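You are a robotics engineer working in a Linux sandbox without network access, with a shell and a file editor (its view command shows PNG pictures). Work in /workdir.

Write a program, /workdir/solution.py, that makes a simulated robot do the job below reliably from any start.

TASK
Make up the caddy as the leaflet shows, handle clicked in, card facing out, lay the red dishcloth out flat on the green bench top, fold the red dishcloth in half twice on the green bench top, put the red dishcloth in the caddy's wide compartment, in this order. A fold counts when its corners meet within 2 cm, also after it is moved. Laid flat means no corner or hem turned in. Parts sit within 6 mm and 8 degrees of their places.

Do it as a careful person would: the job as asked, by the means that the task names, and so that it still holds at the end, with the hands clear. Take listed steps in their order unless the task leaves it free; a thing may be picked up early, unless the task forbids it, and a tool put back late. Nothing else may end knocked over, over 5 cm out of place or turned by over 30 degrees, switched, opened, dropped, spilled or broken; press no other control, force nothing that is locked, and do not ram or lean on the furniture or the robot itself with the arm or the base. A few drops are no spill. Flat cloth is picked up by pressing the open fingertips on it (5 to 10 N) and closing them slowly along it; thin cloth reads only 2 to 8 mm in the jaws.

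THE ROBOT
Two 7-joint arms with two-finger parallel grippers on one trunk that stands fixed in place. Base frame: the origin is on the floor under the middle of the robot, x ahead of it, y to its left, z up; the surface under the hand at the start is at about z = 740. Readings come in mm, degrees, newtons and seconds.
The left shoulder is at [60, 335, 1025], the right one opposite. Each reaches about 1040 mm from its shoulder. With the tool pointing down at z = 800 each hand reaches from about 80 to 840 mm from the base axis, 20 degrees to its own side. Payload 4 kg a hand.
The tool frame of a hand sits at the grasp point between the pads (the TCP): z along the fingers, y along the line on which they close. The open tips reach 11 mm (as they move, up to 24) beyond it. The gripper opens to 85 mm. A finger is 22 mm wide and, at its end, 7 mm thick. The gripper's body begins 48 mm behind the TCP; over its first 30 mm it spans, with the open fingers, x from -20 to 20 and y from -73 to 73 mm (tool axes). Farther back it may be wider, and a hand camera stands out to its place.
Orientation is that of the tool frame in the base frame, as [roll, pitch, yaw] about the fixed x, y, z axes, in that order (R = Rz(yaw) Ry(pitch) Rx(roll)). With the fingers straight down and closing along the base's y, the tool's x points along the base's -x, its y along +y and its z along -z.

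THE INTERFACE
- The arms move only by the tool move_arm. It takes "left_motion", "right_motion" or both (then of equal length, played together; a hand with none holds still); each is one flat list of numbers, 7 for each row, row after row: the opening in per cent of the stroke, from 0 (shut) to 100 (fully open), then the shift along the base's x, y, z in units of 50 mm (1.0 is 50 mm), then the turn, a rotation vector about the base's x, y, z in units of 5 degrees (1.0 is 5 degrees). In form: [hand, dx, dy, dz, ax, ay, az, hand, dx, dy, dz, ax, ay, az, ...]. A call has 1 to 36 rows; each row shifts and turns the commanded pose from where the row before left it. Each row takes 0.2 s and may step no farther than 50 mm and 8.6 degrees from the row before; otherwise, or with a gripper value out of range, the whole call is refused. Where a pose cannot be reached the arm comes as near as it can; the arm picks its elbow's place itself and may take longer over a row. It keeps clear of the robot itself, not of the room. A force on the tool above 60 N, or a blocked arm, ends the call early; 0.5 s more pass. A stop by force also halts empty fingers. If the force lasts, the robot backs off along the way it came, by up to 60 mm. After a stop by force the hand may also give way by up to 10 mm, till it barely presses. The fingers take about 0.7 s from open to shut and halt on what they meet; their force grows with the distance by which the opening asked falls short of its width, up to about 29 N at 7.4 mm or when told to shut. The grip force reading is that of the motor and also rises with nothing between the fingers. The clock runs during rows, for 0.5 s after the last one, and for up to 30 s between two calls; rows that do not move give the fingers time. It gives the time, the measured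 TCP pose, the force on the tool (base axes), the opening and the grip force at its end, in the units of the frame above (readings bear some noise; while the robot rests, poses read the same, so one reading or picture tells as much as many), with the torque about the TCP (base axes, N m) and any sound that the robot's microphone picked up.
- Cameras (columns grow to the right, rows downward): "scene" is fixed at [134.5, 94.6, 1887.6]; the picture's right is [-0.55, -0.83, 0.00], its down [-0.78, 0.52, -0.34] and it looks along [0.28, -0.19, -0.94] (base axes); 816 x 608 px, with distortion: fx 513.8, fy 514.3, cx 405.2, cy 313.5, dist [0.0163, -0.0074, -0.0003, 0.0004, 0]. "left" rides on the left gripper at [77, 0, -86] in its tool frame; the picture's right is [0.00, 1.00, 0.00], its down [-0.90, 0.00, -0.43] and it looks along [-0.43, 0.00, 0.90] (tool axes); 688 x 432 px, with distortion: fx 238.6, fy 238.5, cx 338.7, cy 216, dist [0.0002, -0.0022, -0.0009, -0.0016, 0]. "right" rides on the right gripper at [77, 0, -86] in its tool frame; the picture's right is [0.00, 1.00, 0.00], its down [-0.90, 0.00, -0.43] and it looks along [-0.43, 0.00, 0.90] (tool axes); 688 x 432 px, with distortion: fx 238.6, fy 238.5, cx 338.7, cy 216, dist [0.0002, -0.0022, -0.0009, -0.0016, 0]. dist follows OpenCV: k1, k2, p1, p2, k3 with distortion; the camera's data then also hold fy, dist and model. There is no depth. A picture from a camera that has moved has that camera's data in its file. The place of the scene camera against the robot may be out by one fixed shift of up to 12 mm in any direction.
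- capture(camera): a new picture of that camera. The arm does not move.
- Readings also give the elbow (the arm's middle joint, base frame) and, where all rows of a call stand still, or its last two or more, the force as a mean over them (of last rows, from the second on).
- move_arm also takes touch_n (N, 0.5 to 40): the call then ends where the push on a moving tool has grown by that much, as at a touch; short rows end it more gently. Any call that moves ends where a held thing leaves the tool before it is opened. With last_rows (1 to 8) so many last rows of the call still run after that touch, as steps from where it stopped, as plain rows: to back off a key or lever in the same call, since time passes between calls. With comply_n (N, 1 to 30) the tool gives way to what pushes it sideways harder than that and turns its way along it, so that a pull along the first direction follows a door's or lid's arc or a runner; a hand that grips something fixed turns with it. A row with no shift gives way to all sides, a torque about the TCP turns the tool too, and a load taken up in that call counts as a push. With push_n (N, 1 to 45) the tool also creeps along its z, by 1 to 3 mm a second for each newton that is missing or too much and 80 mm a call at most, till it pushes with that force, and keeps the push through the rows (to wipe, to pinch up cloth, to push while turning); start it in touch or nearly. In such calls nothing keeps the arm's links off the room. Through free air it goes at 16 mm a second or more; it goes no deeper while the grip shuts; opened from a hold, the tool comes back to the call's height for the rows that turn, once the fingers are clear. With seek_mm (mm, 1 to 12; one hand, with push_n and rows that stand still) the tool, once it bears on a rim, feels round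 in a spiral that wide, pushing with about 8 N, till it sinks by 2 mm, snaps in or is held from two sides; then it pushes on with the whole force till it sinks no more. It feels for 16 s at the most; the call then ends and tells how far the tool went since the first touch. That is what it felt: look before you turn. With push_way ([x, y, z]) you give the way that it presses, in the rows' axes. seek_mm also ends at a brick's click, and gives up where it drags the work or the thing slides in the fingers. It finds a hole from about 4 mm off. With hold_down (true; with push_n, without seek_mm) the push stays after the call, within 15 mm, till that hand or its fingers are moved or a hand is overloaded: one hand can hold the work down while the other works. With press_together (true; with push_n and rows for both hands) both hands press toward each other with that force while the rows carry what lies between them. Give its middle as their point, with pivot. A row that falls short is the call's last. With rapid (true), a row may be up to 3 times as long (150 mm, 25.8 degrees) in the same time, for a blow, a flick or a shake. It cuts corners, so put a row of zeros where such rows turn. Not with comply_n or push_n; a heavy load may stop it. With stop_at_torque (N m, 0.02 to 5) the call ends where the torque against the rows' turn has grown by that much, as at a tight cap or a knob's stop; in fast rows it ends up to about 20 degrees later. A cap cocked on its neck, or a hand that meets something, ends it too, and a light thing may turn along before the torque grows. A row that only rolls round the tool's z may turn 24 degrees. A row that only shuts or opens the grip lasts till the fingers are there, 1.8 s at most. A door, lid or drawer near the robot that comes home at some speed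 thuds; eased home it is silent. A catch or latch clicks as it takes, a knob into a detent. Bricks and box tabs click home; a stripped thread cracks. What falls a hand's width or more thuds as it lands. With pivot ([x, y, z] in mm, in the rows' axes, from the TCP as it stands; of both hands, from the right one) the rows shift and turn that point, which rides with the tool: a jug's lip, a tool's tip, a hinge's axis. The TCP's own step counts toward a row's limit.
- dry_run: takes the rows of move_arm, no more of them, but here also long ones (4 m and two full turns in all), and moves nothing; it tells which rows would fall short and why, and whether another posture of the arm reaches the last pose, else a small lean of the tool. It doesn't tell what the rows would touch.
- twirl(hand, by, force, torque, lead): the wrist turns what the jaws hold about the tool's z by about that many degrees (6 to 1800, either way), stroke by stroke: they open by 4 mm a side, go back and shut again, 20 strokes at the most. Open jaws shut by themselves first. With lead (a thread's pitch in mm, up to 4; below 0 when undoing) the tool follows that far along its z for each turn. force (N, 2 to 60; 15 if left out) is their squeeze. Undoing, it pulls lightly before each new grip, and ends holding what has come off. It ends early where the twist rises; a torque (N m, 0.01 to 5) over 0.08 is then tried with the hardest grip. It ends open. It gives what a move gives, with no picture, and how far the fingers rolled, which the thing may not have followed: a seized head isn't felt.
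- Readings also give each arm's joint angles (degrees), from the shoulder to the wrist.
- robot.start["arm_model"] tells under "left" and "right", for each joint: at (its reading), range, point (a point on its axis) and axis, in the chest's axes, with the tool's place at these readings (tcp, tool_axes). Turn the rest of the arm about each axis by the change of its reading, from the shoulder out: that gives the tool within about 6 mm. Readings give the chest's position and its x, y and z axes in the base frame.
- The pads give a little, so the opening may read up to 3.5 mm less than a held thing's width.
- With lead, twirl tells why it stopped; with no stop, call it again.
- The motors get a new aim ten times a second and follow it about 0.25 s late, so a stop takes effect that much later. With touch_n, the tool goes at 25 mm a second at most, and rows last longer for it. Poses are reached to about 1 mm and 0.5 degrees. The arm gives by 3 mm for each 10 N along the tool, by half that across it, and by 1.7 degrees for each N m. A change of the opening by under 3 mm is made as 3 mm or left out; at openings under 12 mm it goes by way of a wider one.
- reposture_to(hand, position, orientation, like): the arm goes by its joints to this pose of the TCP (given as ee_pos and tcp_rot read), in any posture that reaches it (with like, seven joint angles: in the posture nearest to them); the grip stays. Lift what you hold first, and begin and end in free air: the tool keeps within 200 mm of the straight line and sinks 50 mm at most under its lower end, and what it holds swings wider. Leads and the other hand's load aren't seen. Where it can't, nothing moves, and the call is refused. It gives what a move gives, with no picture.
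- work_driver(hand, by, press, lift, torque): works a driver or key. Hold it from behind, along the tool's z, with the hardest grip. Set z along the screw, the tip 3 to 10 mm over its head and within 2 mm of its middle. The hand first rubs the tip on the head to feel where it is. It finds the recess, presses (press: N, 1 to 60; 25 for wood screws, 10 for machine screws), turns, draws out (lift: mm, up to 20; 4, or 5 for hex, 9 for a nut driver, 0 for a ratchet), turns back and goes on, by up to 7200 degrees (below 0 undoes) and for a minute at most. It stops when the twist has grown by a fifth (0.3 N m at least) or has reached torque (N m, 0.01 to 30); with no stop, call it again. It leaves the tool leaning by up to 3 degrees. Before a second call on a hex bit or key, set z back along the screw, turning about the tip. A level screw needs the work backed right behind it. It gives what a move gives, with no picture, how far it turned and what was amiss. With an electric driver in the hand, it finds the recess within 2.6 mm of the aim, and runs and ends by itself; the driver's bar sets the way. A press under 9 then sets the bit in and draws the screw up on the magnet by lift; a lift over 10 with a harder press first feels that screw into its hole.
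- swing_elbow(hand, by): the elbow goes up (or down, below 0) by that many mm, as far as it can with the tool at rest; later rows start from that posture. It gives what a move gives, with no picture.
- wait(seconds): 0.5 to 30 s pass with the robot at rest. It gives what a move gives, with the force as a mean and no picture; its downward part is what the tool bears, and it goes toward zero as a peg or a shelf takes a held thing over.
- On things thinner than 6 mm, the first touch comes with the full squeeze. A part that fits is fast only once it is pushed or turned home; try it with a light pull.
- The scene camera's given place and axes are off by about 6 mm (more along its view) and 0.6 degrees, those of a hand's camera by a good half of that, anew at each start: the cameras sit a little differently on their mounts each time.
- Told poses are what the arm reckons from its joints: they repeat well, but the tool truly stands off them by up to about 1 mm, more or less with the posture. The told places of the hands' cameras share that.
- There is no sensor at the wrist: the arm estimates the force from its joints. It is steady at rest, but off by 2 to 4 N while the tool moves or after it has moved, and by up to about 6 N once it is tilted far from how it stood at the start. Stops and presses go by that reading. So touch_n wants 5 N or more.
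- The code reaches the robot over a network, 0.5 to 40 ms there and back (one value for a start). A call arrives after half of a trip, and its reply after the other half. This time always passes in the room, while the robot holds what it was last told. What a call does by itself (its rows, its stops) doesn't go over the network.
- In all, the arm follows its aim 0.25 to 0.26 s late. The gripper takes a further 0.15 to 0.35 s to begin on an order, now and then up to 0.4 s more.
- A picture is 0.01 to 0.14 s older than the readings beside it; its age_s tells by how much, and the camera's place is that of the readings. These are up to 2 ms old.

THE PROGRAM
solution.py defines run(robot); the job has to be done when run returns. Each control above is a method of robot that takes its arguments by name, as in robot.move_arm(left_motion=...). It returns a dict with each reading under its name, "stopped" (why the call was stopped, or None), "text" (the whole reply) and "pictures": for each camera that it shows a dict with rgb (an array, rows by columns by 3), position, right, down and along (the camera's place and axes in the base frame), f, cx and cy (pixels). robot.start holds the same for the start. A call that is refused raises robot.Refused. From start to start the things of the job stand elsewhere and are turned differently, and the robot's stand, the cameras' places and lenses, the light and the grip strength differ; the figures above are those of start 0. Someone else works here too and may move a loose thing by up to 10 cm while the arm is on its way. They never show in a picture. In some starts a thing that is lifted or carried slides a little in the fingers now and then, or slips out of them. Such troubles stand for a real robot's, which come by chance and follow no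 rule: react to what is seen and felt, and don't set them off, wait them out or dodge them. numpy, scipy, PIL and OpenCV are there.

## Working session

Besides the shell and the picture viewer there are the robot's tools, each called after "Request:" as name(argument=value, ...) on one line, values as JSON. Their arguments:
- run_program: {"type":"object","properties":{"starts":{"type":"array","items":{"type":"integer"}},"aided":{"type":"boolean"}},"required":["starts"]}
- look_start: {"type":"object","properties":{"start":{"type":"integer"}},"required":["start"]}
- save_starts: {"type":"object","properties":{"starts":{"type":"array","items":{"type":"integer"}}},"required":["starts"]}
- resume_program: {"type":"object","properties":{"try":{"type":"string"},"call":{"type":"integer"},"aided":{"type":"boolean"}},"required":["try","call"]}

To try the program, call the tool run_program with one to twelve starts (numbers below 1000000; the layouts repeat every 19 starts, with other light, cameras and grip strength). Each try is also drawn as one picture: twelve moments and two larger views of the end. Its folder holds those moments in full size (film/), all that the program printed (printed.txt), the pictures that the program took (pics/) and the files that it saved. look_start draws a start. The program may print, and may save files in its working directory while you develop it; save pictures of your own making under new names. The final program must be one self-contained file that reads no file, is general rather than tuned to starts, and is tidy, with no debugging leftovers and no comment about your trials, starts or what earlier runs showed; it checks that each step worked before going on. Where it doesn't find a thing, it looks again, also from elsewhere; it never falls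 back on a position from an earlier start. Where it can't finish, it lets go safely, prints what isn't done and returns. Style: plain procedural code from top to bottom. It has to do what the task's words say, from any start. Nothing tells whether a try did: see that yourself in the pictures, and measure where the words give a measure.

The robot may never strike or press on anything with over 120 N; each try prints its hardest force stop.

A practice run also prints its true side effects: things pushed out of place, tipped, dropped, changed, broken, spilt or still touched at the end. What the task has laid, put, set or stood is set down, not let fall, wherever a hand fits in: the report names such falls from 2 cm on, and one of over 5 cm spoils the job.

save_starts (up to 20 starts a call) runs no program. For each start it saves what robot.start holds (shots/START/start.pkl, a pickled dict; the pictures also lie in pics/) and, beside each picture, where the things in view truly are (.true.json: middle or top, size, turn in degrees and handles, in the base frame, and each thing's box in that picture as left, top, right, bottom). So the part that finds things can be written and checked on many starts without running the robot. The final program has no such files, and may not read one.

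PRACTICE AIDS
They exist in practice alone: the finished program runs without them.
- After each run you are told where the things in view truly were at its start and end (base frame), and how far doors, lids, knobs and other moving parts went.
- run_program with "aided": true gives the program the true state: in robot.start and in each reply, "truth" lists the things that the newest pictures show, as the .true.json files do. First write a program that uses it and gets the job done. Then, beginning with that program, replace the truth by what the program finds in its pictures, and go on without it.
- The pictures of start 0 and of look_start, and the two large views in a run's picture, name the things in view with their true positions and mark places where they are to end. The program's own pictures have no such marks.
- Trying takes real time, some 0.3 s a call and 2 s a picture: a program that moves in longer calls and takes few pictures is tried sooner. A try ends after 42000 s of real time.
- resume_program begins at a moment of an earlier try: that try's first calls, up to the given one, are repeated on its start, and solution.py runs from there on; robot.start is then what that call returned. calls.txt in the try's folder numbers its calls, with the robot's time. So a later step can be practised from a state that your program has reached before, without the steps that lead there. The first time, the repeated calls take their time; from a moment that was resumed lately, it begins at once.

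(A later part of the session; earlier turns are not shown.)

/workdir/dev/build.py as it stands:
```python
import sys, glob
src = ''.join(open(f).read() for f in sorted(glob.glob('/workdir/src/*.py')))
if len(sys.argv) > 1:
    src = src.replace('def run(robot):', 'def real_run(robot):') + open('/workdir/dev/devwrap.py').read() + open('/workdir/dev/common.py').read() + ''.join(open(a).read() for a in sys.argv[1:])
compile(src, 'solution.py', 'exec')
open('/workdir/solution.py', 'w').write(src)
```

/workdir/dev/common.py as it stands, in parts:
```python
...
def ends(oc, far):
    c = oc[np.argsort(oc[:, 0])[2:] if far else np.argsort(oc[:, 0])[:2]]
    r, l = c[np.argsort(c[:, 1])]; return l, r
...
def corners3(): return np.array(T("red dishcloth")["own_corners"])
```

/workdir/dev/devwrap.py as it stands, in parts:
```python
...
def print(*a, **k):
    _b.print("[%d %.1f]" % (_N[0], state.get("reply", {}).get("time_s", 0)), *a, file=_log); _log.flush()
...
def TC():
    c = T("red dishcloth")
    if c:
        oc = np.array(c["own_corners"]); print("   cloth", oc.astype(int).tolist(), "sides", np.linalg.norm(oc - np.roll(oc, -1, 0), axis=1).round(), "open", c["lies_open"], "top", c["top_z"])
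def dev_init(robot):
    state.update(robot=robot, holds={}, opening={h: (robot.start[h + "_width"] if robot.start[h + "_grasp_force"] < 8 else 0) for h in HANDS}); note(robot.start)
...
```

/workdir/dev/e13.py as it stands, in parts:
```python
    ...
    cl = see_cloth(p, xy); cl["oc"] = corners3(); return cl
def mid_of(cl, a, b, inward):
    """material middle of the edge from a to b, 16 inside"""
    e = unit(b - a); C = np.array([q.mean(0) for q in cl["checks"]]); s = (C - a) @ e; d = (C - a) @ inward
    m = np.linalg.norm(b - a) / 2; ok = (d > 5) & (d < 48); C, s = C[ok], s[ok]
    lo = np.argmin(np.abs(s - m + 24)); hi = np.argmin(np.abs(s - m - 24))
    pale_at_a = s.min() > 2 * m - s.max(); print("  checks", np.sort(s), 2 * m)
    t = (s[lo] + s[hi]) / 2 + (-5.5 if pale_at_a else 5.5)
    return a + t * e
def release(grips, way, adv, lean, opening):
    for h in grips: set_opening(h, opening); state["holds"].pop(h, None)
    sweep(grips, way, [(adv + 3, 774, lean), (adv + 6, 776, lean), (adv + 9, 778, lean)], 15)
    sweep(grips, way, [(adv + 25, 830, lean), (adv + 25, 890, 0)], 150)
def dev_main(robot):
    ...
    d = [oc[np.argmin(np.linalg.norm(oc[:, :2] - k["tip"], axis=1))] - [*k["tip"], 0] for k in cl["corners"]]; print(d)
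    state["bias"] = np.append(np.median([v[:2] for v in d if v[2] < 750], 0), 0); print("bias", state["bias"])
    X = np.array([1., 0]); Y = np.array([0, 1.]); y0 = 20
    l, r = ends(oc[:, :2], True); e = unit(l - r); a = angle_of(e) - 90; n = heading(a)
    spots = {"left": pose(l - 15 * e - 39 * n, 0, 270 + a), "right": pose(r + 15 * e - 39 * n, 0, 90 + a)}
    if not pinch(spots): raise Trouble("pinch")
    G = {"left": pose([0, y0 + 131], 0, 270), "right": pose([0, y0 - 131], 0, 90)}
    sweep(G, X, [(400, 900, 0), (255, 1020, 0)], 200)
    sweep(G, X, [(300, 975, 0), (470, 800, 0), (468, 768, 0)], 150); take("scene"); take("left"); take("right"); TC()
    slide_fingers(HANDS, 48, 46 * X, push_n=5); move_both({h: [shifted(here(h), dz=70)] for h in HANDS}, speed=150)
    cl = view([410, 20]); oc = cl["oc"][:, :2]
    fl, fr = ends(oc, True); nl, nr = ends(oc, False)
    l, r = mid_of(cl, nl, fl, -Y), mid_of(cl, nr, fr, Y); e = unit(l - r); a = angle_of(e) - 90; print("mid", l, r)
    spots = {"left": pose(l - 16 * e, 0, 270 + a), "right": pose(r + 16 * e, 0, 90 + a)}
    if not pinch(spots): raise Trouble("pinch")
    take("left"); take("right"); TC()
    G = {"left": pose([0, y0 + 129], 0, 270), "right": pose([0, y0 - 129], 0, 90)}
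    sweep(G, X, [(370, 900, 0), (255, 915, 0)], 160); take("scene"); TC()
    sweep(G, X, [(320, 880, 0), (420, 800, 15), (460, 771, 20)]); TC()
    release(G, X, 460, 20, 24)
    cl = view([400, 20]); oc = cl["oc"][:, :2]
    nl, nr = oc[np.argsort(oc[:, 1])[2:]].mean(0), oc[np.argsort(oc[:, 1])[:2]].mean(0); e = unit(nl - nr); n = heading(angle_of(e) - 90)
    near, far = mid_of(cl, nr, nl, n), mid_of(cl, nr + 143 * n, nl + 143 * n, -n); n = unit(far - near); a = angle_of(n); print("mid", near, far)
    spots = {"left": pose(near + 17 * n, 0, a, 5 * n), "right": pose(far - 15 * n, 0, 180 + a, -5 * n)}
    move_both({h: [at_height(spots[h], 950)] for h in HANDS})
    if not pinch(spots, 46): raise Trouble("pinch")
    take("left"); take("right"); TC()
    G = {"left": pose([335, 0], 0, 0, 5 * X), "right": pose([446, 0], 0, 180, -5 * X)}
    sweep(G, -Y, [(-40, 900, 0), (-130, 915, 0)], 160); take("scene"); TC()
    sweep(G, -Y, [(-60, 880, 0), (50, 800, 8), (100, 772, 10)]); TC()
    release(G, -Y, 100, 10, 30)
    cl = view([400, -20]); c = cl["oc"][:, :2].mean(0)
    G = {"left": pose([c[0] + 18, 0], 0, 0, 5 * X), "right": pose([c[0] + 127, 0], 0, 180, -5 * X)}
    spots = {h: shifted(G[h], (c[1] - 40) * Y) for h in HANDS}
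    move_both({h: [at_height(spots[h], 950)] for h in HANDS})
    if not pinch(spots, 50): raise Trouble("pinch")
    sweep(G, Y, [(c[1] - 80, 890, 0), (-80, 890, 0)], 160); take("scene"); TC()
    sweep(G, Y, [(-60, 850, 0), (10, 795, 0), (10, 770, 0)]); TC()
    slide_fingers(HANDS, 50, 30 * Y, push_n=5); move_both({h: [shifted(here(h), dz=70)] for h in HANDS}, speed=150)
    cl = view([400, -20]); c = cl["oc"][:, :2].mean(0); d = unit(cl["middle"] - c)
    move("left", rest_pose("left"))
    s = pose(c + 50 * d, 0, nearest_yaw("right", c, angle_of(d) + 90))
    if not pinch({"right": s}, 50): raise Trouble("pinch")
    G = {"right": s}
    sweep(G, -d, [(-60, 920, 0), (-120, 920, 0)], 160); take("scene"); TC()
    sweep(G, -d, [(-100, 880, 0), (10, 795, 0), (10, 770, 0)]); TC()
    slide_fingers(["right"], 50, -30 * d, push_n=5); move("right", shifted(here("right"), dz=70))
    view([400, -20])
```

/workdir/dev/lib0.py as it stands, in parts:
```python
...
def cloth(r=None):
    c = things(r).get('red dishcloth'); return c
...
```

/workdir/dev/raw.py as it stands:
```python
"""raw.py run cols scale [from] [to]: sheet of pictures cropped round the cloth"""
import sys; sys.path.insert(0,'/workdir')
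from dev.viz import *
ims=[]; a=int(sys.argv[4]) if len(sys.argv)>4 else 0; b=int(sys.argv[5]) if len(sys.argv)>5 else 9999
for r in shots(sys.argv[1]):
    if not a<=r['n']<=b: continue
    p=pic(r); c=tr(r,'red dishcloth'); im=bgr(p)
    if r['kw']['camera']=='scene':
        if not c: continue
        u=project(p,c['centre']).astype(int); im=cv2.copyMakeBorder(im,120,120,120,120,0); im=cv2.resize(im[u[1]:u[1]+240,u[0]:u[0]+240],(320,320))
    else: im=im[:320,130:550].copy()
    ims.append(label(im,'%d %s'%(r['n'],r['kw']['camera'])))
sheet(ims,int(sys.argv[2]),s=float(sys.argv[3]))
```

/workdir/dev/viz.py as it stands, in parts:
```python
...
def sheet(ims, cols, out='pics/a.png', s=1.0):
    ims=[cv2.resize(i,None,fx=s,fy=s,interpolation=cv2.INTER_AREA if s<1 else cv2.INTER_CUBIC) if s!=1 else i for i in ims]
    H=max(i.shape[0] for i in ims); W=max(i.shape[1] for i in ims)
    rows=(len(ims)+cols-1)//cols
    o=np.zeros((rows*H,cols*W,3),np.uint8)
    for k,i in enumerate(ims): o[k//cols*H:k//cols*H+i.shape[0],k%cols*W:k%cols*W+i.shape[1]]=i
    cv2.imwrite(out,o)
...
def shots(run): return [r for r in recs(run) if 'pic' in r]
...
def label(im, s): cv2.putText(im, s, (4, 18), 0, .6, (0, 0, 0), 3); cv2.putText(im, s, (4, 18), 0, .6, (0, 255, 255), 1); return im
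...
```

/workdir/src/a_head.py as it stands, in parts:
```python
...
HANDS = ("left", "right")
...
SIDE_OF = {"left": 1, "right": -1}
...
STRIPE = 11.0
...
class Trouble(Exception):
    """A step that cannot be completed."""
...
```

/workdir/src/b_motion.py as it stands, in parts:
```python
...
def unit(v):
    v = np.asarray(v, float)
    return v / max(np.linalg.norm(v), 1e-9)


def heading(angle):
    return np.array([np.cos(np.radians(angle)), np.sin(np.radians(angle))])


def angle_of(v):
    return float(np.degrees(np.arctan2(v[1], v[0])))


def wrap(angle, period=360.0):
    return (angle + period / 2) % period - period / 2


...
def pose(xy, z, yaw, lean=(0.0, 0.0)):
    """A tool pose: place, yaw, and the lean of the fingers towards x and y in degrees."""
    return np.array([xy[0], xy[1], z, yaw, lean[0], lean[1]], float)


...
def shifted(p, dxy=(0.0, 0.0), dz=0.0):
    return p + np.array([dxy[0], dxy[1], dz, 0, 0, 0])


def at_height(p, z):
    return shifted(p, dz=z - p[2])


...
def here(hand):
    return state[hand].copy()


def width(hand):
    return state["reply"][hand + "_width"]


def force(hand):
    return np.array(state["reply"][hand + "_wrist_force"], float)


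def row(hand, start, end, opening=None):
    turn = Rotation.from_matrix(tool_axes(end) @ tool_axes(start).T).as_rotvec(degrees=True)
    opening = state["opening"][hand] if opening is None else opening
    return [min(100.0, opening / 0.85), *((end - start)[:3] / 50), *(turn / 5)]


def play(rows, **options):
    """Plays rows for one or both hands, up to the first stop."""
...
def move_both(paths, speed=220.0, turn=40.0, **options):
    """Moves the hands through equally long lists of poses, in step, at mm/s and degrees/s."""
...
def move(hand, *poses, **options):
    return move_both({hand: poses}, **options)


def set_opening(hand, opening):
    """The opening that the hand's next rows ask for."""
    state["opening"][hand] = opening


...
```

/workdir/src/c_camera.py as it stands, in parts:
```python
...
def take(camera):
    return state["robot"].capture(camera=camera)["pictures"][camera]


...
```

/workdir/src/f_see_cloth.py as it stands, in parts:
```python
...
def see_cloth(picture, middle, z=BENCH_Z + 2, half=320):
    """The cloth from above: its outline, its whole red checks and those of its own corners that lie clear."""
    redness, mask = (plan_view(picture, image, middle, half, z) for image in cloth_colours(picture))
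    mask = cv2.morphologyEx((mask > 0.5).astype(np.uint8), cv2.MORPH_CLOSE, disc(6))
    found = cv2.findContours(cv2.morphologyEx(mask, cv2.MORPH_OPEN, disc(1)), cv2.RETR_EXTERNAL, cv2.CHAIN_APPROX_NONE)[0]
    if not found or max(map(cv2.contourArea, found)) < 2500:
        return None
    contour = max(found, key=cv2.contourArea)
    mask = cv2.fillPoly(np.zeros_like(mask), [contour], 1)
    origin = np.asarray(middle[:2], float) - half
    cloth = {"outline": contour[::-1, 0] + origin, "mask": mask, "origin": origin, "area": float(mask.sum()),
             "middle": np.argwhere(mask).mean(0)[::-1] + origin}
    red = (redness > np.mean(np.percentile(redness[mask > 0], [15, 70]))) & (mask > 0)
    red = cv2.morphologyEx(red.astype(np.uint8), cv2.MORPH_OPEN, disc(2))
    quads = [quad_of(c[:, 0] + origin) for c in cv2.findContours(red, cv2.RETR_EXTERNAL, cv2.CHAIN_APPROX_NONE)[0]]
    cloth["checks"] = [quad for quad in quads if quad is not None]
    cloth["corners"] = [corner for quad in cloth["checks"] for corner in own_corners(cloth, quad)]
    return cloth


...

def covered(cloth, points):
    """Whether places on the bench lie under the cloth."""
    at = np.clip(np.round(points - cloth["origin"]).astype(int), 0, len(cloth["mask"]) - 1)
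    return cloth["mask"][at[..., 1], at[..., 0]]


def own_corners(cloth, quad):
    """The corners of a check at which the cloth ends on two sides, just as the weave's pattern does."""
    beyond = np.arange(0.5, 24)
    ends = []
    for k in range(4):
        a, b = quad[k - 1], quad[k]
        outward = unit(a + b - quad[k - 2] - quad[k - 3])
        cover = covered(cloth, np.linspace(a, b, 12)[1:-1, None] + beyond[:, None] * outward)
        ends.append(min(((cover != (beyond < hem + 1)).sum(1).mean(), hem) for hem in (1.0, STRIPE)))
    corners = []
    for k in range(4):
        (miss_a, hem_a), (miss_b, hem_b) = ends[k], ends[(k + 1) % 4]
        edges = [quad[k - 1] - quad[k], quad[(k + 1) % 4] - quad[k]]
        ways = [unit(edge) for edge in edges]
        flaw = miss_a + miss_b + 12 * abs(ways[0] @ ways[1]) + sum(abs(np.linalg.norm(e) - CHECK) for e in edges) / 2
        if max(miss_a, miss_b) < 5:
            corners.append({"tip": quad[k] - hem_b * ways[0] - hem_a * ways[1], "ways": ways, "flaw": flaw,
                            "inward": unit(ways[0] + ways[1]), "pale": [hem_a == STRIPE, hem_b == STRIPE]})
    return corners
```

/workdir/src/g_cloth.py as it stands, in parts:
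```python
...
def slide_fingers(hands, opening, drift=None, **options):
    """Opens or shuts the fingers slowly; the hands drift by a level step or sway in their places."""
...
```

View /workdir/pics/a.png

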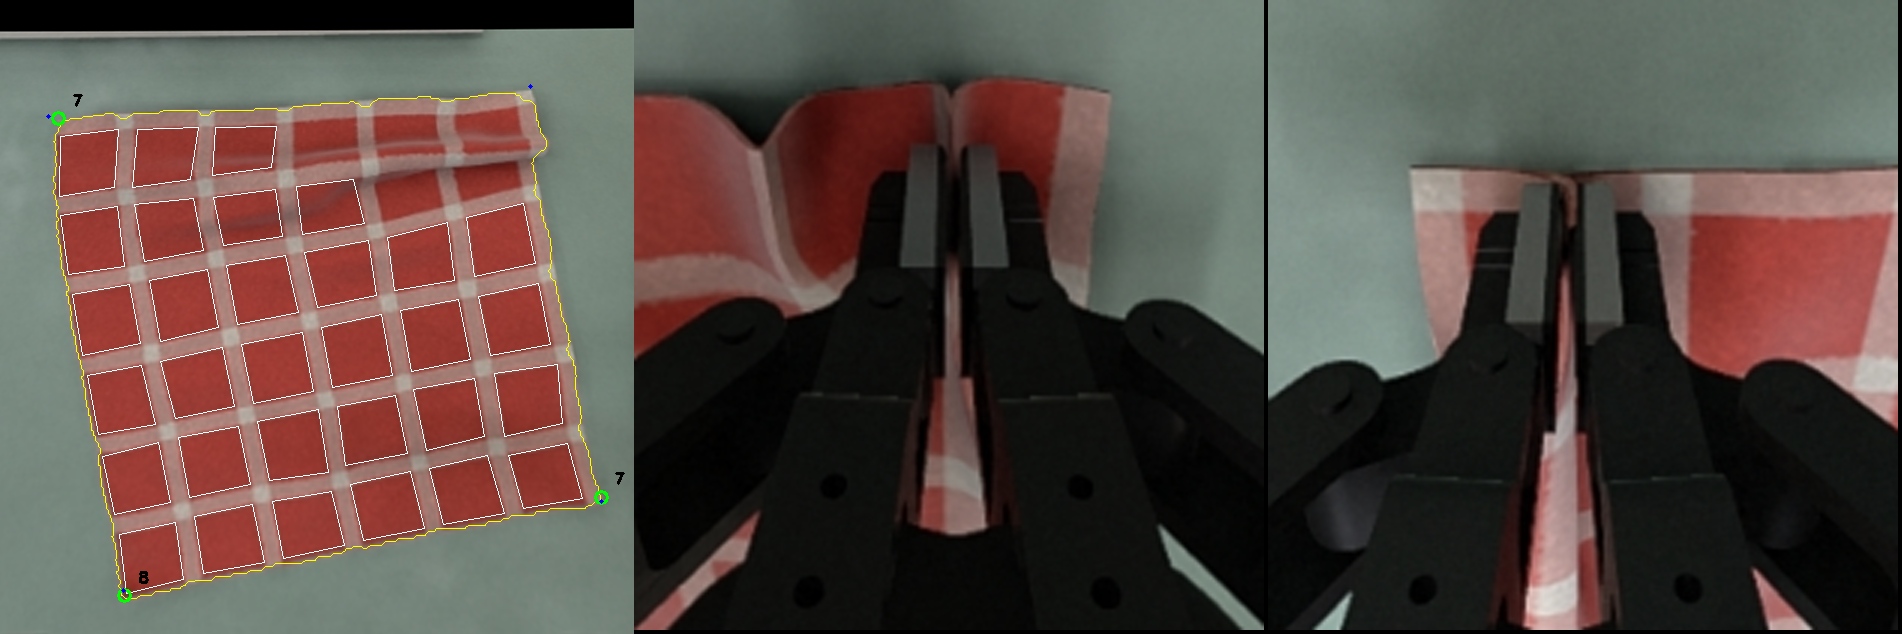

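```bash
cd /workdir; python - <<'E'
s=open('src/f_see_cloth.py').read()
s=s.replace('''"origin": origin, "area": float(mask.sum()),
             "middle": np.argwhere(mask).mean(0)[::-1] + origin}''','''"redness": redness, "origin": origin,
             "area": float(mask.sum()), "middle": np.argwhere(mask).mean(0)[::-1] + origin}''')
s=s.replace('''def covered(cloth, points):
    """Whether places on the bench lie under the cloth."""
    at = np.clip(np.round(points - cloth["origin"]).astype(int), 0, len(cloth["mask"]) - 1)
    return cloth["mask"][at[..., 1], at[..., 0]]
''','''def read_at(cloth, name, points):
    """The values of one of the cloth's maps at places on the bench."""
    at = np.clip(np.round(points - cloth["origin"]).astype(int), 0, len(cloth[name]) - 1)
    return cloth[name][at[..., 1], at[..., 0]]
''').replace('covered(cloth, np','read_at(cloth, "mask", np')
s+='''

def rectangle_of(cloth, towards):
    """The rectangle round the cloth: its middle, its axis nearest to a way, its length along and across that."""
    middle, size, turn = cv2.minAreaRect(cloth["outline"].astype(np.float32))
    quarters = int(round(wrap(angle_of(towards) - turn) / 90))
    return np.array(middle), heading(turn + 90 * quarters), np.roll(size, quarters)


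def section(cloth, point, way):
    """The cloth along a line: the distances from the point at which it lies, and its redness there."""
    ticks = np.arange(-220, 221)
    band = point + ticks[:, None, None] * way + np.arange(-7, 8)[:, None] * left_of(way)
    inside = np.flatnonzero(read_at(cloth, "mask", band).mean(1) > 0.5)
    if len(inside) < 60:
        raise Trouble("the dishcloth does not lie as expected")
    span = slice(inside[0], inside[-1] + 1)
    return ticks[span], read_at(cloth, "redness", band).mean(1)[span]


def half_way(cloth, point, way):
    """The weave's middle on a line across the cloth; it borders the fourth stripe from the pale hem."""
    ticks, redness = section(cloth, point, way)
    sign = 1 if redness[3:9].mean() < redness[-9:-3].mean() else -1
    near = np.abs(ticks - ticks.mean() - sign * STRIPE / 2) < 22
    paleness = np.clip((redness[near].max() + redness[near].min()) / 2 - redness[near], 0, None)
    return point + way * (np.average(ticks[near], weights=paleness) - sign * STRIPE / 2)


def fold_line(cloth, way):
    """The two ends, right and left, of the line on which the cloth folds in half along a way."""
    middle, way, size = rectangle_of(cloth, way)
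    right, left = (half_way(cloth, middle + side * (size[1] / 2 - 28) * left_of(way), way) for side in (-1, 1))
    ticks, _ = section(cloth, (right + left) / 2, unit(left - right))
    return [(right + left) / 2 + end * unit(left - right) for end in (ticks[0] + 1, ticks[-1] - 1)]
'''
open('src/f_see_cloth.py','w').write(s)
s=open('src/b_motion.py').read().replace('''def angle_of''','''def left_of(way):
    return np.array([-way[1], way[0]])


def angle_of''')
open('src/b_motion.py','w').write(s)
open('src/g_cloth.py','a').write('''

def spread(hands, way, opening=50.0, drag=15.0):
    """Undoes pinches on the bench: the rear fingers hold the cloth while the front ones draw the ridge flat."""
    play({h: [row(h, here(h), here(h))] * 7 for h in hands}, push_n=8)
    print("down", [(h, here(h)[:3], width(h), force(h)) for h in hands])
    slide_fingers(hands, opening, way * opening / 2, push_n=9)
    print("spread", [(h, here(h)[:3], width(h), force(h)) for h in hands])
    if drag:
        move_both({h: [shifted(here(h), way * drag)] for h in hands}, speed=30, push_n=6)
    move_both({h: [shifted(here(h), dz=70)] for h in hands}, speed=150)
''')
s=open('dev/e13.py').read()
a=s.index('def mid_of'); b=s.index('def release'); s=s[:a]+s[b:]
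s=s.replace('''slide_fingers(HANDS, 48, 46 * X, push_n=5); move_both({h: [shifted(here(h), dz=70)] for h in HANDS}, speed=150)''','spread(HANDS, X)')
s=s.replace('take("scene"); take("left"); take("right"); TC()','TC()').replace('(470, 800, 0), (468, 768, 0)','(470, 795, 0), (474, 767, 0)')
s=s.replace('''    fl, fr = ends(oc, True); nl, nr = ends(oc, False)
    l, r = mid_of(cl, nl, fl, -Y), mid_of(cl, nr, fr, Y);''','    r, l = fold_line(cl, X);')
s=s.replace('''    nl, nr = oc[np.argsort(oc[:, 1])[2:]].mean(0), oc[np.argsort(oc[:, 1])[:2]].mean(0); e = unit(nl - nr); n = heading(angle_of(e) - 90)
    near, far = mid_of(cl, nr, nl, n), mid_of(cl, nr + 143 * n, nl + 143 * n, -n);''','    far, near = fold_line(cl, Y);')
s=s.replace('''slide_fingers(HANDS, 50, 30 * Y, push_n=5); move_both({h: [shifted(here(h), dz=70)] for h in HANDS}, speed=150)''','spread(HANDS, Y, 52, 0)')
s=s.replace('''slide_fingers(["right"], 50, -30 * d, push_n=5); move("right", shifted(here("right"), dz=70))''','spread(["right"], -d, 52, 0)')
s=s.replace('    take("left"); take("right"); TC()\n','    TC()\n')
s=s.replace("move_both({h: [at_height(spots[h], 950)] for h in HANDS})","abreast(spots)")
s='''def abreast(spots):
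    move_both({h: [shifted(at_height(spots[h], 950), [0, 150 * SIDE_OF[h]]), at_height(spots[h], 900)] for h in HANDS})
'''+s
open('dev/e13.py','w').write(s)
E
python - <<'E'
from dev.v1 import *
for run,n,w in [('017_start6',4,[1,0]),('017_start6',18,[1,0]),('016_start6',17,[1,0]),('015_start6',17,[0,1]),('016_start6',30,[0,1])]:
    r=[r for r in shots('runs/'+run) if r['n']==n][0]; p=pic(r); c=tr(r,'red dishcloth'); cl=L.see_cloth(p,c['centre']); print(L.fold_line(cl,np.array(w,float)), c['own_corners'], cl['area']/290**2, len(cl['checks']))
E
python dev/build.py dev/e13.py
```

```text
[array([ 386.7, -132.6]), array([395.7, 154.2])] [[520.0, -141.0, 747.0], [244.0, -124.0, 748.0], [256.0, 160.0, 758.0], [538.0, 146.0, 741.0]] 0.9536741973840666 36
[array([ 459.1, -129.3]), array([404. , 151.3])] [[566.0, -118.0, 742.0], [317.0, -161.0, 746.0], [264.0, 126.0, 757.0], [548.0, 171.0, 741.0]] 0.9323900118906064 31
[array([ 457. , -120.4]), array([442.6, 164.3])] [[561.0, -123.0, 744.0], [312.0, -129.0, 746.0], [304.0, 159.0, 758.0], [586.0, 166.0, 741.0]] 0.908359096313912 32
[array([493.1,   0.5]), array([348.5,  11.8])] [[355.0, -140.0, 742.0], [347.0, -133.0, 746.0], [364.0, 150.0, 767.0], [367.0, 137.0, 747.0]] 0.5048751486325802 18
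[array([495.5,  13.6]), array([353.5,  13.5])] [[346.0, -115.0, 746.0], [370.0, -131.0, 750.0], [365.0, 161.0, 758.0], [369.0, 175.0, 742.0]] 0.5175148632580262 14
```

Request:
resume_program(try="runs/013_start6", call=75, aided=true)

```text
start 6: the program ran to its end; ended at 324 s after 70 calls; force stops 0; side effects: none; picture: runs/018_start6/film.png
truly, at the start (base frame, mm): teal caddy middle [437.0, -378.0, 760.0], turned -128.0 degrees; white caddy insert middle [452.0, 388.0, 771.0], turned -4.0 degrees; dish gel bottle middle [357.0, 467.0, 810.0], turned -94.0 degrees; scouring powder tub middle [352.0, 395.0, 796.0], turned -94.0 degrees; pot brush middle [347.0, 323.0, 790.0], turned -94.0 degrees; combo price card middle [289.0, 450.0, 773.0], turned -94.0 degrees; green scouring pad middle [280.0, 338.0, 771.0], turned -94.0 degrees; teal caddy handle middle [517.0, 383.0, 811.0], turned -4.0 degrees; red dishcloth middle [434.0, 63.0, 759.0], its own corners [[385.0, 143.0, 741.0], [371.0, 28.0, 756.0], [403.0, -5.0, 752.0], [533.0, 85.0, 741.0]], 27% lying open; green bench top top [620.0, 65.0, 740.0], turned 90.0 degrees; caddy's wide compartment top [397.0, -410.0, 744.0], turned -128.0 degrees; caddy leaflet middle [694.0, 124.0, 873.0], turned -89.0 degrees; caddy parts tray middle [402.0, 391.0, 755.0], turned -94.0 degrees
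truly, at the end (base frame, mm): teal caddy middle [388.0, -375.0, 760.0], turned 90.0 degrees; white caddy insert middle [452.0, 388.0, 771.0], turned -4.0 degrees; dish gel bottle middle [357.0, 467.0, 810.0], turned -94.0 degrees; scouring powder tub middle [352.0, 395.0, 796.0], turned -94.0 degrees; pot brush middle [347.0, 323.0, 790.0], turned -94.0 degrees; combo price card middle [289.0, 450.0, 773.0], turned -94.0 degrees; green scouring pad middle [280.0, 338.0, 771.0], turned -94.0 degrees; teal caddy handle middle [517.0, 383.0, 811.0], turned -4.0 degrees; red dishcloth middle [378.0, -20.0, 750.0], its own corners [[320.0, -30.0, 741.0], [310.0, -81.0, 741.0], [294.0, 78.0, 753.0], [344.0, 25.0, 742.0]], 31% lying open; green bench top top [620.0, 65.0, 740.0], turned 90.0 degrees; caddy's wide compartment top [399.0, -325.0, 744.0], turned 90.0 degrees; caddy leaflet middle [694.0, 124.0, 873.0], turned -89.0 degrees
```

```bash
cd /workdir; R=$(ls -d runs/* | tail -1); cat $R/log.txt | cut -c1-260; python dev/raw.py $R 5 .9
```

```text
[4 183.5]    cloth [[520, -141, 747], [244, -124, 748], [256, 160, 758], [538, 146, 741]] sides [277. 284. 283. 288.] open 0.94 top 758.0
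[4 183.5] [array([  3. ,  -1.5, 758. ]), array([ -0.4,  -0.1, 741. ]), array([  1. ,   1.3, 748. ]), array([ -1.9,   4.4, 747. ])]
[4 183.5] bias [-0.4  1.3  0. ]
[8 193.8] pinch [('left', array([499.2, 133. , 765.6]), 2.4, array([-1.3,  0.3,  6.7])), ('right', array([ 482.1, -123.8,  766. ]), 2.4, array([-0.8, -0.4,  7. ]))]
[9 194.9] lifted [('left', 2.4), ('right', 2.4)]
[11 201.8]    cloth [[504, -120, 741], [265, -136, 746], [256, 151, 758], [503, 169, 741]] sides [240. 287. 248. 289.] open 0.83 top 764.0
[12 203.8] down [('left', array([473.9, 151.1, 765.4]), 2.4, array([-2. , -2. ,  6.9])), ('right', array([ 474.7, -110.6,  766.9]), 2.4, array([-1.2,  0.5,  8.3]))]
[13 207.1] spread [('left', array([499.4, 151.1, 762.3]), 50.4, array([-3.6,  0.1,  8.5])), ('right', array([ 499.2, -110.5,  762.6]), 50.8, array([-1.7,  0.5,  8.7]))]
[17 212.2]    cloth [[567, -118, 744], [289, -150, 746], [260, 141, 757], [544, 172, 741]] sides [280. 293. 286. 291.] open 0.97 top 757.0
[17 212.2] mid [401.5 156.5] [ 435.3 -130.5]
[21 221.5] pinch [('left', array([404.1, 139.9, 765.8]), 2.8, array([0.4, 0.2, 6.8])), ('right', array([ 433.2, -113.9,  766. ]), 2.4, array([-1.1, -1.6,  6.2]))]
[22 222.7] lifted [('left', 2.8), ('right', 2.4)]
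[22 222.7]    cloth [[558, -118, 744], [308, -148, 746], [280, 143, 757], [525, 172, 741]] sides [252. 293. 247. 292.] open 0.86 top 779.0
[24 225.7]    cloth [[267, -128, 762], [243, -125, 758], [239, 166, 764], [263, 165, 759]] sides [ 25. 291.  25. 293.] open 0.1 top 905.0
[25 228.4]    cloth [[329, -130, 741], [319, -127, 745], [324, 164, 760], [323, 163, 742]] sides [ 11. 291.  18. 293.] open 0.49 top 761.0
[29 234.7]    cloth [[331, -130, 741], [321, -127, 746], [326, 164, 760], [325, 163, 742]] sides [ 12. 291.  18. 293.] open 0.5 top 760.0
[29 234.7] mid [319.5  19.2] [464.5  18.1]
[34 248.6] pinch [('left', array([338.5,  19.4, 767.5]), 2.8, array([-0.1, -1.2,  6. ])), ('right', array([449.5,  17.6, 766.8]), 5.2, array([-0.8,  1.1,  7.4]))]
[35 250.4] lifted [('left', 2.8), ('right', 5.2)]
[35 250.4]    cloth [[326, -113, 741], [316, -107, 745], [329, 145, 760], [327, 146, 742]] sides [ 12. 253.  18. 259.] open 0.44 top 780.0
[37 252.3]    cloth [[349, 107, 741], [319, 101, 763], [326, 167, 765], [356, 119, 741]] sides [38. 66. 61. 14.] open 0.1 top 905.0
[38 256.3]    cloth [[343, 51, 741], [308, 11, 741], [314, 27, 758], [341, 50, 742]] sides [53. 24. 39.  2.] open 0.26 top 771.0
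[42 264.6]    cloth [[343, 51, 741], [308, 11, 741], [313, 27, 758], [341, 50, 742]] sides [53. 24. 40.  2.] open 0.28 top 767.0
[47 278.7] pinch [('left', array([344.9,  -6.5, 768.9]), 8.8, array([-0.6, -0.4,  6. ])), ('right', array([453.9,  -4.1, 768.7]), 6.4, array([-0.5,  0.6,  6.9]))]
[48 281.1] lifted [('left', 8.8), ('right', 3.2)]
[50 282.9]    cloth [[356, 52, 741], [317, 19, 741], [327, -57, 861], [350, -72, 825]] sides [ 51. 142.  45. 150.] open 0.24 top 883.0
[51 285.0]    cloth [[362, 54, 741], [318, 21, 741], [322, 31, 753], [355, -8, 743]] sides [55. 16. 52. 62.] open 0.24 top 770.0
[52 286.9] down [('left', array([344.8,   9.6, 768.7]), 8.8, array([-0.4,  2.1,  8.2])), ('right', array([452.9,  10.9, 768.3]), 3.2, array([-1.7, -1.6,  8.6]))]
[53 290.4] spread [('left', array([345.4,  34.3, 764.1]), 52.8, array([-0.9, -1.8,  7.4])), ('right', array([453.3,  35.4, 764.2]), 52.8, array([-1. , -1.7,  9.2]))]
[56 296.7]    cloth [[361, 57, 741], [318, 24, 741], [321, 52, 752], [356, -4, 744]] sides [54. 30. 67. 61.] open 0.27 top 769.0
[61 307.9] pinch [('right', array([374. ,  -3.5, 771.3]), 2.8, array([-0.5, -0.9,  7.4]))]
[62 308.9] lifted [('right', 2.8)]
[64 311.0]    cloth [[353, -70, 745], [350, -117, 741], [437, -52, 853], [478, -87, 860]] sides [ 47. 156.  54. 171.] open 0.17 top 923.0
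[65 313.4]    cloth [[330, -50, 741], [326, -103, 741], [346, 36, 741], [368, -3, 741]] sides [ 53. 140.  45.  60.] open 0.26 top 778.0
[66 315.3] down [('right', array([366.2,   3.7, 770.4]), 2.8, array([-1.3, -1.2,  7.6]))]
[67 319.3] spread [('right', array([348.3,  23.7, 763.4]), 53.2, array([ 1.4, -2.2,  8.3]))]
[70 324.3]    cloth [[320, -30, 741], [310, -81, 741], [294, 78, 753], [344, 25, 742]] sides [ 52. 160.  74.  60.] open 0.31 top 772.0
```

View /workdir/pics/a.png

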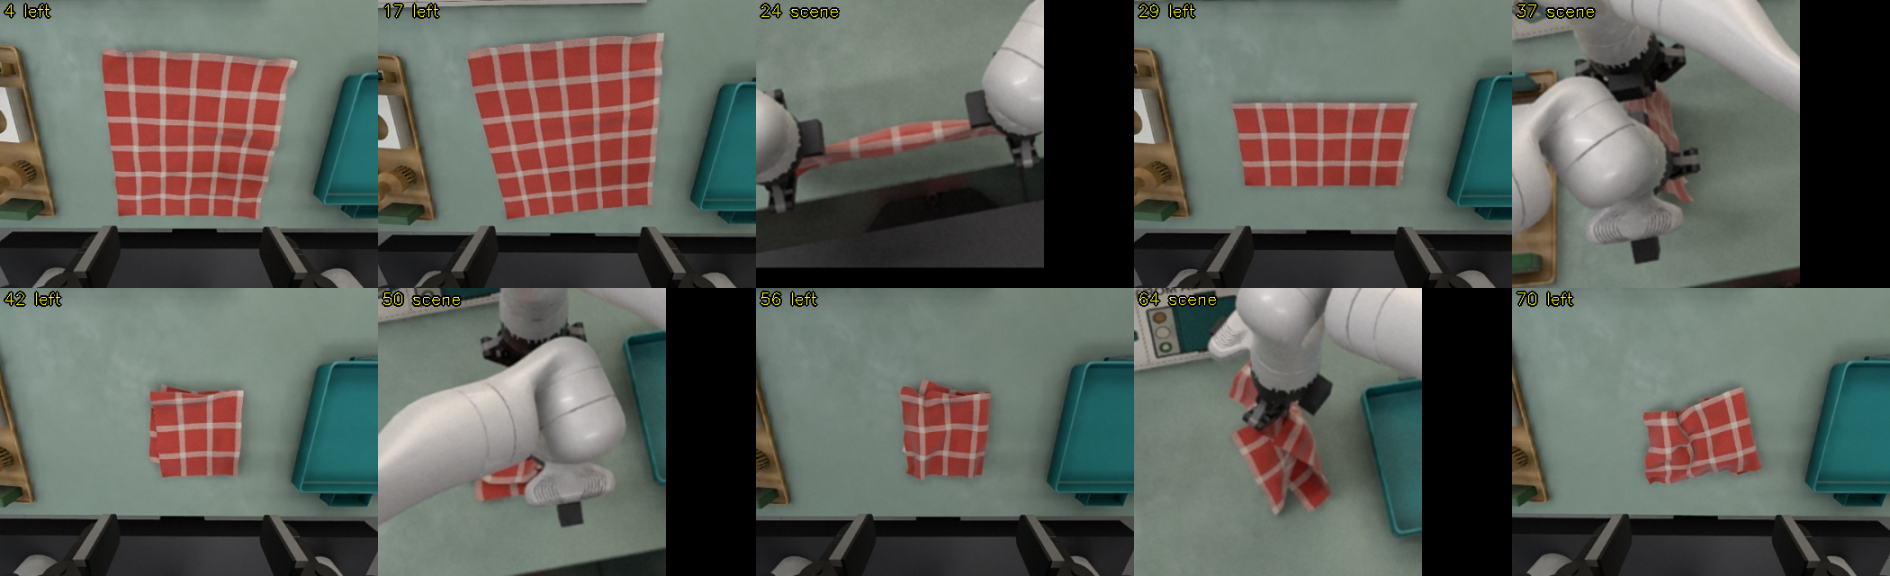

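```bash
cd /workdir
cat > dev/e14.py <<'E'
def dev_main(robot):
    dev_init(robot); Y = np.array([0, 1.])
    trials = [(46, 39, 22, 7, 0, 0), (62, 46, 22, 7, 0, 0), (46, 39, 22, 13, 0, 0), (46, 39, 22, 4, 0, 0), (46, 18, 22, 7, 3, 1), (46, 18, 22, 7, 3, -1), (46, 39, 22, 7, 0, 1)]
    for k, (op, d, ins, N, lean, dr) in enumerate(trials):
        take("scene"); oc = corners3(); print("TRIAL", op, d, ins, N, lean, dr); TC()
        o = np.argsort(oc[:, 1]); P = {"right": oc[o[:2]], "left": oc[o[2:]]}; spots = {}
        for h in HANDS:
            s = SIDE_OF[h]; y = (P[h][:, 1] * s).min() * s if not lean else (P[h][:, 1] * s).max() * s
            spots[h] = pose([P[h][:, 0].max() + ins, y - s * d], 0, 180, [0, -s * lean])
        for h in HANDS: set_opening(h, op)
        move_both({h: [at_height(p, 830), at_height(p, 786)] for h, p in spots.items()})
        move_both({h: [at_height(p, 768)] for h, p in spots.items()}, speed=25, touch_n=10)
        play({h: [row(h, here(h), here(h))] * 8 for h in spots}, push_n=N)
        print("down", [(h, here(h)[:3], force(h)) for h in spots])
        def fingers(a, b, drift):
            n = int(abs(a - b) / 4)
            play({h: [row(h, here(h), shifted(here(h), Y * (-SIDE_OF[h] * drift / n if drift else 1.5 * (-1) ** i)), w) for i, w in enumerate(np.linspace(a, b, n + 1)[1:])] + [row(h, here(h), here(h), b)] * 2 for h in HANDS}, push_n=N if b == 0 else 8)
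            for h in HANDS: set_opening(h, b)
        fingers(op, 0, dr * op / 2); print("shut", [(h, here(h)[:3], width(h), force(h)) for h in spots])
        at = {h: here(h) for h in HANDS}
        move_both({h: [shifted(at[h], [25, -10 * SIDE_OF[h]], 60)] for h in HANDS}, speed=80); take("left"); take("right"); print("lifted", width("left"), width("right")); TC()
        move_both({h: [shifted(at[h], dz=1)] for h in HANDS}, speed=80)
        play({h: [row(h, here(h), here(h))] * 5 for h in spots}, push_n=8)
        fingers(0, op + 6, -op / 2 - 3)
        move_both({h: [shifted(here(h), dz=60)] for h in HANDS}, speed=150)
    take("scene"); TC()
E
python dev/build.py dev/e14.py
```

```text
(no output)
```

Request:
resume_program(try="runs/018_start6", call=104, aided=true)

```text
start 6: the program ran to its end; ended at 358 s after 79 calls; force stops 0; side effects: dishcloth is still touched; picture: runs/019_start6/film.png
truly, at the start (base frame, mm): teal caddy middle [437.0, -378.0, 760.0], turned -128.0 degrees; white caddy insert middle [452.0, 388.0, 771.0], turned -4.0 degrees; dish gel bottle middle [357.0, 467.0, 810.0], turned -94.0 degrees; scouring powder tub middle [352.0, 395.0, 796.0], turned -94.0 degrees; pot brush middle [347.0, 323.0, 790.0], turned -94.0 degrees; combo price card middle [289.0, 450.0, 773.0], turned -94.0 degrees; green scouring pad middle [280.0, 338.0, 771.0], turned -94.0 degrees; teal caddy handle middle [517.0, 383.0, 811.0], turned -4.0 degrees; red dishcloth middle [434.0, 63.0, 759.0], its own corners [[385.0, 143.0, 741.0], [371.0, 28.0, 756.0], [403.0, -5.0, 752.0], [533.0, 85.0, 741.0]], 27% lying open; green bench top top [620.0, 65.0, 740.0], turned 90.0 degrees; caddy's wide compartment top [397.0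, -410.0, 744.0], turned -128.0 degrees; caddy leaflet middle [694.0, 124.0, 873.0], turned -89.0 degrees; caddy parts tray middle [402.0, 391.0, 755.0], turned -94.0 degrees
truly, at the end (base frame, mm): teal caddy middle [388.0, -375.0, 760.0], turned 90.0 degrees; white caddy insert middle [452.0, 388.0, 771.0], turned -4.0 degrees; scouring powder tub middle [352.0, 395.0, 796.0], turned -94.0 degrees; pot brush middle [347.0, 323.0, 790.0], turned -94.0 degrees; combo price card middle [289.0, 450.0, 773.0], turned -94.0 degrees; green scouring pad middle [280.0, 338.0, 771.0], turned -94.0 degrees; teal caddy handle middle [517.0, 383.0, 811.0], turned -4.0 degrees; red dishcloth middle [382.0, -48.0, 767.0], its own corners [[324.0, -111.0, 758.0], [338.0, -144.0, 743.0], [315.0, 39.0, 753.0], [345.0, 28.0, 748.0]], 31% lying open; green bench top top [620.0, 65.0, 740.0], turned 90.0 degrees; caddy's wide compartment top [399.0, -325.0, 744.0], turned 90.0 degrees; caddy leaflet middle [694.0, 124.0, 873.0], turned -89.0 degrees; caddy parts tray middle [402.0, 391.0, 755.0], turned -94.0 degrees
EXC dth("left"), width("right")); TC()
    ~~~~~~~~~^^^^^^^^^^^^^^^^^^^^^^^^^^^^^^^^^^^^^^^^^^^^^^^^^^^^^^^^^^^^^^^^^^^^^^^^^^^^
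  File "solution.py", line 141, in move_both
    raise Trouble(f"the {hand} arm did not get where it was sent")
<run_path>.Trouble: the left arm did not get where it was sent
```

```bash
cd /workdir; R=$(ls -d runs/* | tail -1); cat $R/log.txt | sed 's/array//g; s/sides.*//' | cut -c1-200; python - <<E
from dev.viz import *
sheet([label(bgr(pic(r))[130:380,200:490].copy(),'%d %s'%(r['n'],r['kw']['camera'])) for r in shots('$R') if r['kw']['camera']!='scene'],6)
E
```

```text
[1 234.7] TRIAL 46 39 22 7 0 0
[1 234.7]    cloth [[331, -130, 741], [321, -127, 746], [326, 164, 760], [325, 163, 742]] 
[4 241.3] down [('left', ([348.2, 123.9, 763.8]), ([-1.5,  0.9,  6.9])), ('right', ([353.1, -87.9, 764.2]), ([1.2, 0.1, 6.7]))]
[5 244.4] shut [('left', ([350.2, 118.3, 766.6]), 4.8, ([-1.8, -9.9,  7.9])), ('right', ([354.2, -79.5, 768. ]), 7.6, ([0.3, 7.8, 6.7]))]
[8 246.6] lifted 2.0 2.0
[8 246.6]    cloth [[333, -111, 742], [336, -88, 778], [357, 134, 773], [325, 156, 742]] 
[13 255.1] TRIAL 62 46 22 7 0 0
[13 255.1]    cloth [[326, -106, 741], [321, -115, 744], [324, 159, 751], [317, 158, 745]] 
[16 259.8] down [('left', ([346.1, 112.3, 760.8]), ([-0.8,  0.2,  7.5])), ('right', ([348.3, -60. , 761.1]), ([ 0.6, -0.7,  7.5]))]
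[17 263.8] shut [('left', ([347.7, 108.3, 766.9]), 7.6, ([-0.1, -6. ,  8.1])), ('right', ([349.5, -54. , 768.1]), 4.8, ([-1. ,  6.2,  7.7]))]
[20 265.8] lifted 3.2 2.4
[20 265.8]    cloth [[311, -80, 743], [344, -74, 788], [347, 120, 800], [341, 117, 752]] 
[25 274.0] TRIAL 46 39 22 13 0 0
[25 274.0]    cloth [[308, -94, 743], [320, -107, 751], [319, 161, 754], [349, 125, 751]] 
[28 279.2] down [('left', ([371.7,  86.2, 764.8]), ([-1. ,  1.6, 12. ])), ('right', ([342.7, -53.7, 763.9]), ([-0.1,  0.4, 13. ]))]
[29 282.3] shut [('left', ([372. ,  87.4, 768. ]), 0.0, ([-0.2,  1.3, 12.6])), ('right', ([343.1, -54.1, 766.6]), 3.6, ([ 0.5, -2.9, 11.3]))]
[30 282.3] STOP stopped in row 4 (left hand): the held thing left the tool; the commanded pose is now the measured one
[33 285.2] lifted 0.0 3.6
[33 285.2]    cloth [[336, -59, 778], [347, -70, 784], [315, 136, 753], [353, 105, 752]] 
[38 292.8] TRIAL 46 39 22 4 0 0
[38 292.8]    cloth [[313, -104, 741], [321, -128, 744], [307, 140, 753], [347, 106, 749]] 
[41 297.6] down [('left', ([368.8,  67.3, 766.6]), ([-1.5,  1.1,  3.3])), ('right', ([343.2, -64.9, 764.6]), ([ 1. , -1.7,  3.4]))]
[42 300.7] shut [('left', ([368.8,  68.8, 768.5]), 0.0, ([-0.4,  1.4,  5.5])), ('right', ([343.1, -64.3, 768.7]), 8.4, ([ 0.2, -1.5,  4.1]))]
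[45 302.2] lifted 0.0 7.6
[45 302.2]    cloth [[341, -68, 773], [348, -89, 779], [304, 109, 754], [348, 82, 753]] 
[50 309.7] TRIAL 46 18 22 7 3 1
[50 309.7]    cloth [[321, -131, 741], [327, -149, 746], [295, 118, 753], [342, 83, 748]] 
[53 314.6] down [('left', ([364.1,  99.2, 765.4]), ([-2. ,  2.3,  8.2])), ('right', ([ 349. , -130.2,  763.2]), ([ 0. , -0.3,  7.3]))]
[54 317.7] shut [('left', ([363.8,  76.9, 767.8]), 2.4, ([-0.4,  2.3,  6.7])), ('right', ([ 348.6, -108.1,  766.9]), 8.0, ([ 0.5, -2.3,  7.2]))]
[57 319.2] lifted 2.4 7.6
[57 319.2]    cloth [[321, -122, 741], [361, -101, 822], [334, 84, 774], [349, 75, 751]] 
[62 326.5] TRIAL 46 18 22 7 3 -1
[62 326.5]    cloth [[317, -128, 741], [322, -137, 748], [298, 122, 754], [346, 75, 745]] 
[65 330.8] down [('left', ([368.4, 104.2, 764.8]), ([-1.8,  0.6,  6.1])), ('right', ([ 344.6, -119. ,  763.1]), ([1.5, 0.6, 7.8]))]
[66 333.9] shut [('left', ([368.1, 126.5, 764. ]), 0.0, ([-2.6, -2.4,  5.6])), ('right', ([ 345.6, -141.4,  766.4]), 2.8, ([1.4, 2.5, 8.1]))]
[69 335.6] lifted 0.0 2.8
[69 335.6]    cloth [[343, -133, 801], [358, -132, 841], [278, 63, 753], [336, 49, 753]] 
[74 343.7] TRIAL 46 39 22 7 0 1
[74 343.7]    cloth [[315, -148, 741], [329, -188, 749], [280, 67, 754], [336, 51, 753]] 
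[77 349.9] down [('left', ([359.7,  18.9, 765.8]), ([-1.6,  1.5,  7.4])), ('right', ([ 351.3, -114.1,  764.2]), ([-0.4, -1.5,  6.8]))]
[78 353.0] shut [('left', ([360.4,  11.6, 769.1]), 2.0, ([-1.2, 29.5,  7.4])), ('right', ([ 350.1, -106.2,  767.5]), 3.6, ([  1.6, -30.9,   7.8]))]
[79 358.2] Traceback (most recent call last):
  File "solution.py", line 464, in run
    try: dev_main(_Proxy(robot))
         ~~~~~~~~^^^^^^^^^^^^^^^
  File "solution.py", line 525, in dev_main
    move_both({h: [shifted(at[h], [25, -10 * SIDE_OF[h]], 60)] for h in HANDS}, speed=80); take("left"); take("right"); print("lifted", width("left"), width("right")); TC()
    ~~~~~~~~~^^^^^^^^^^^^^^^^^^^^^^^^^^^^^^^^^^^^^^^^^^^^^^^^^^^^^^^^^^^^^^^^^^^^^^^^^^^^
  File "solution.py", line 141, in move_both
    raise Trouble(f"the {hand} arm did not get where it was sent")
<run_path>.Trouble: the left arm did not get where it was sent
```

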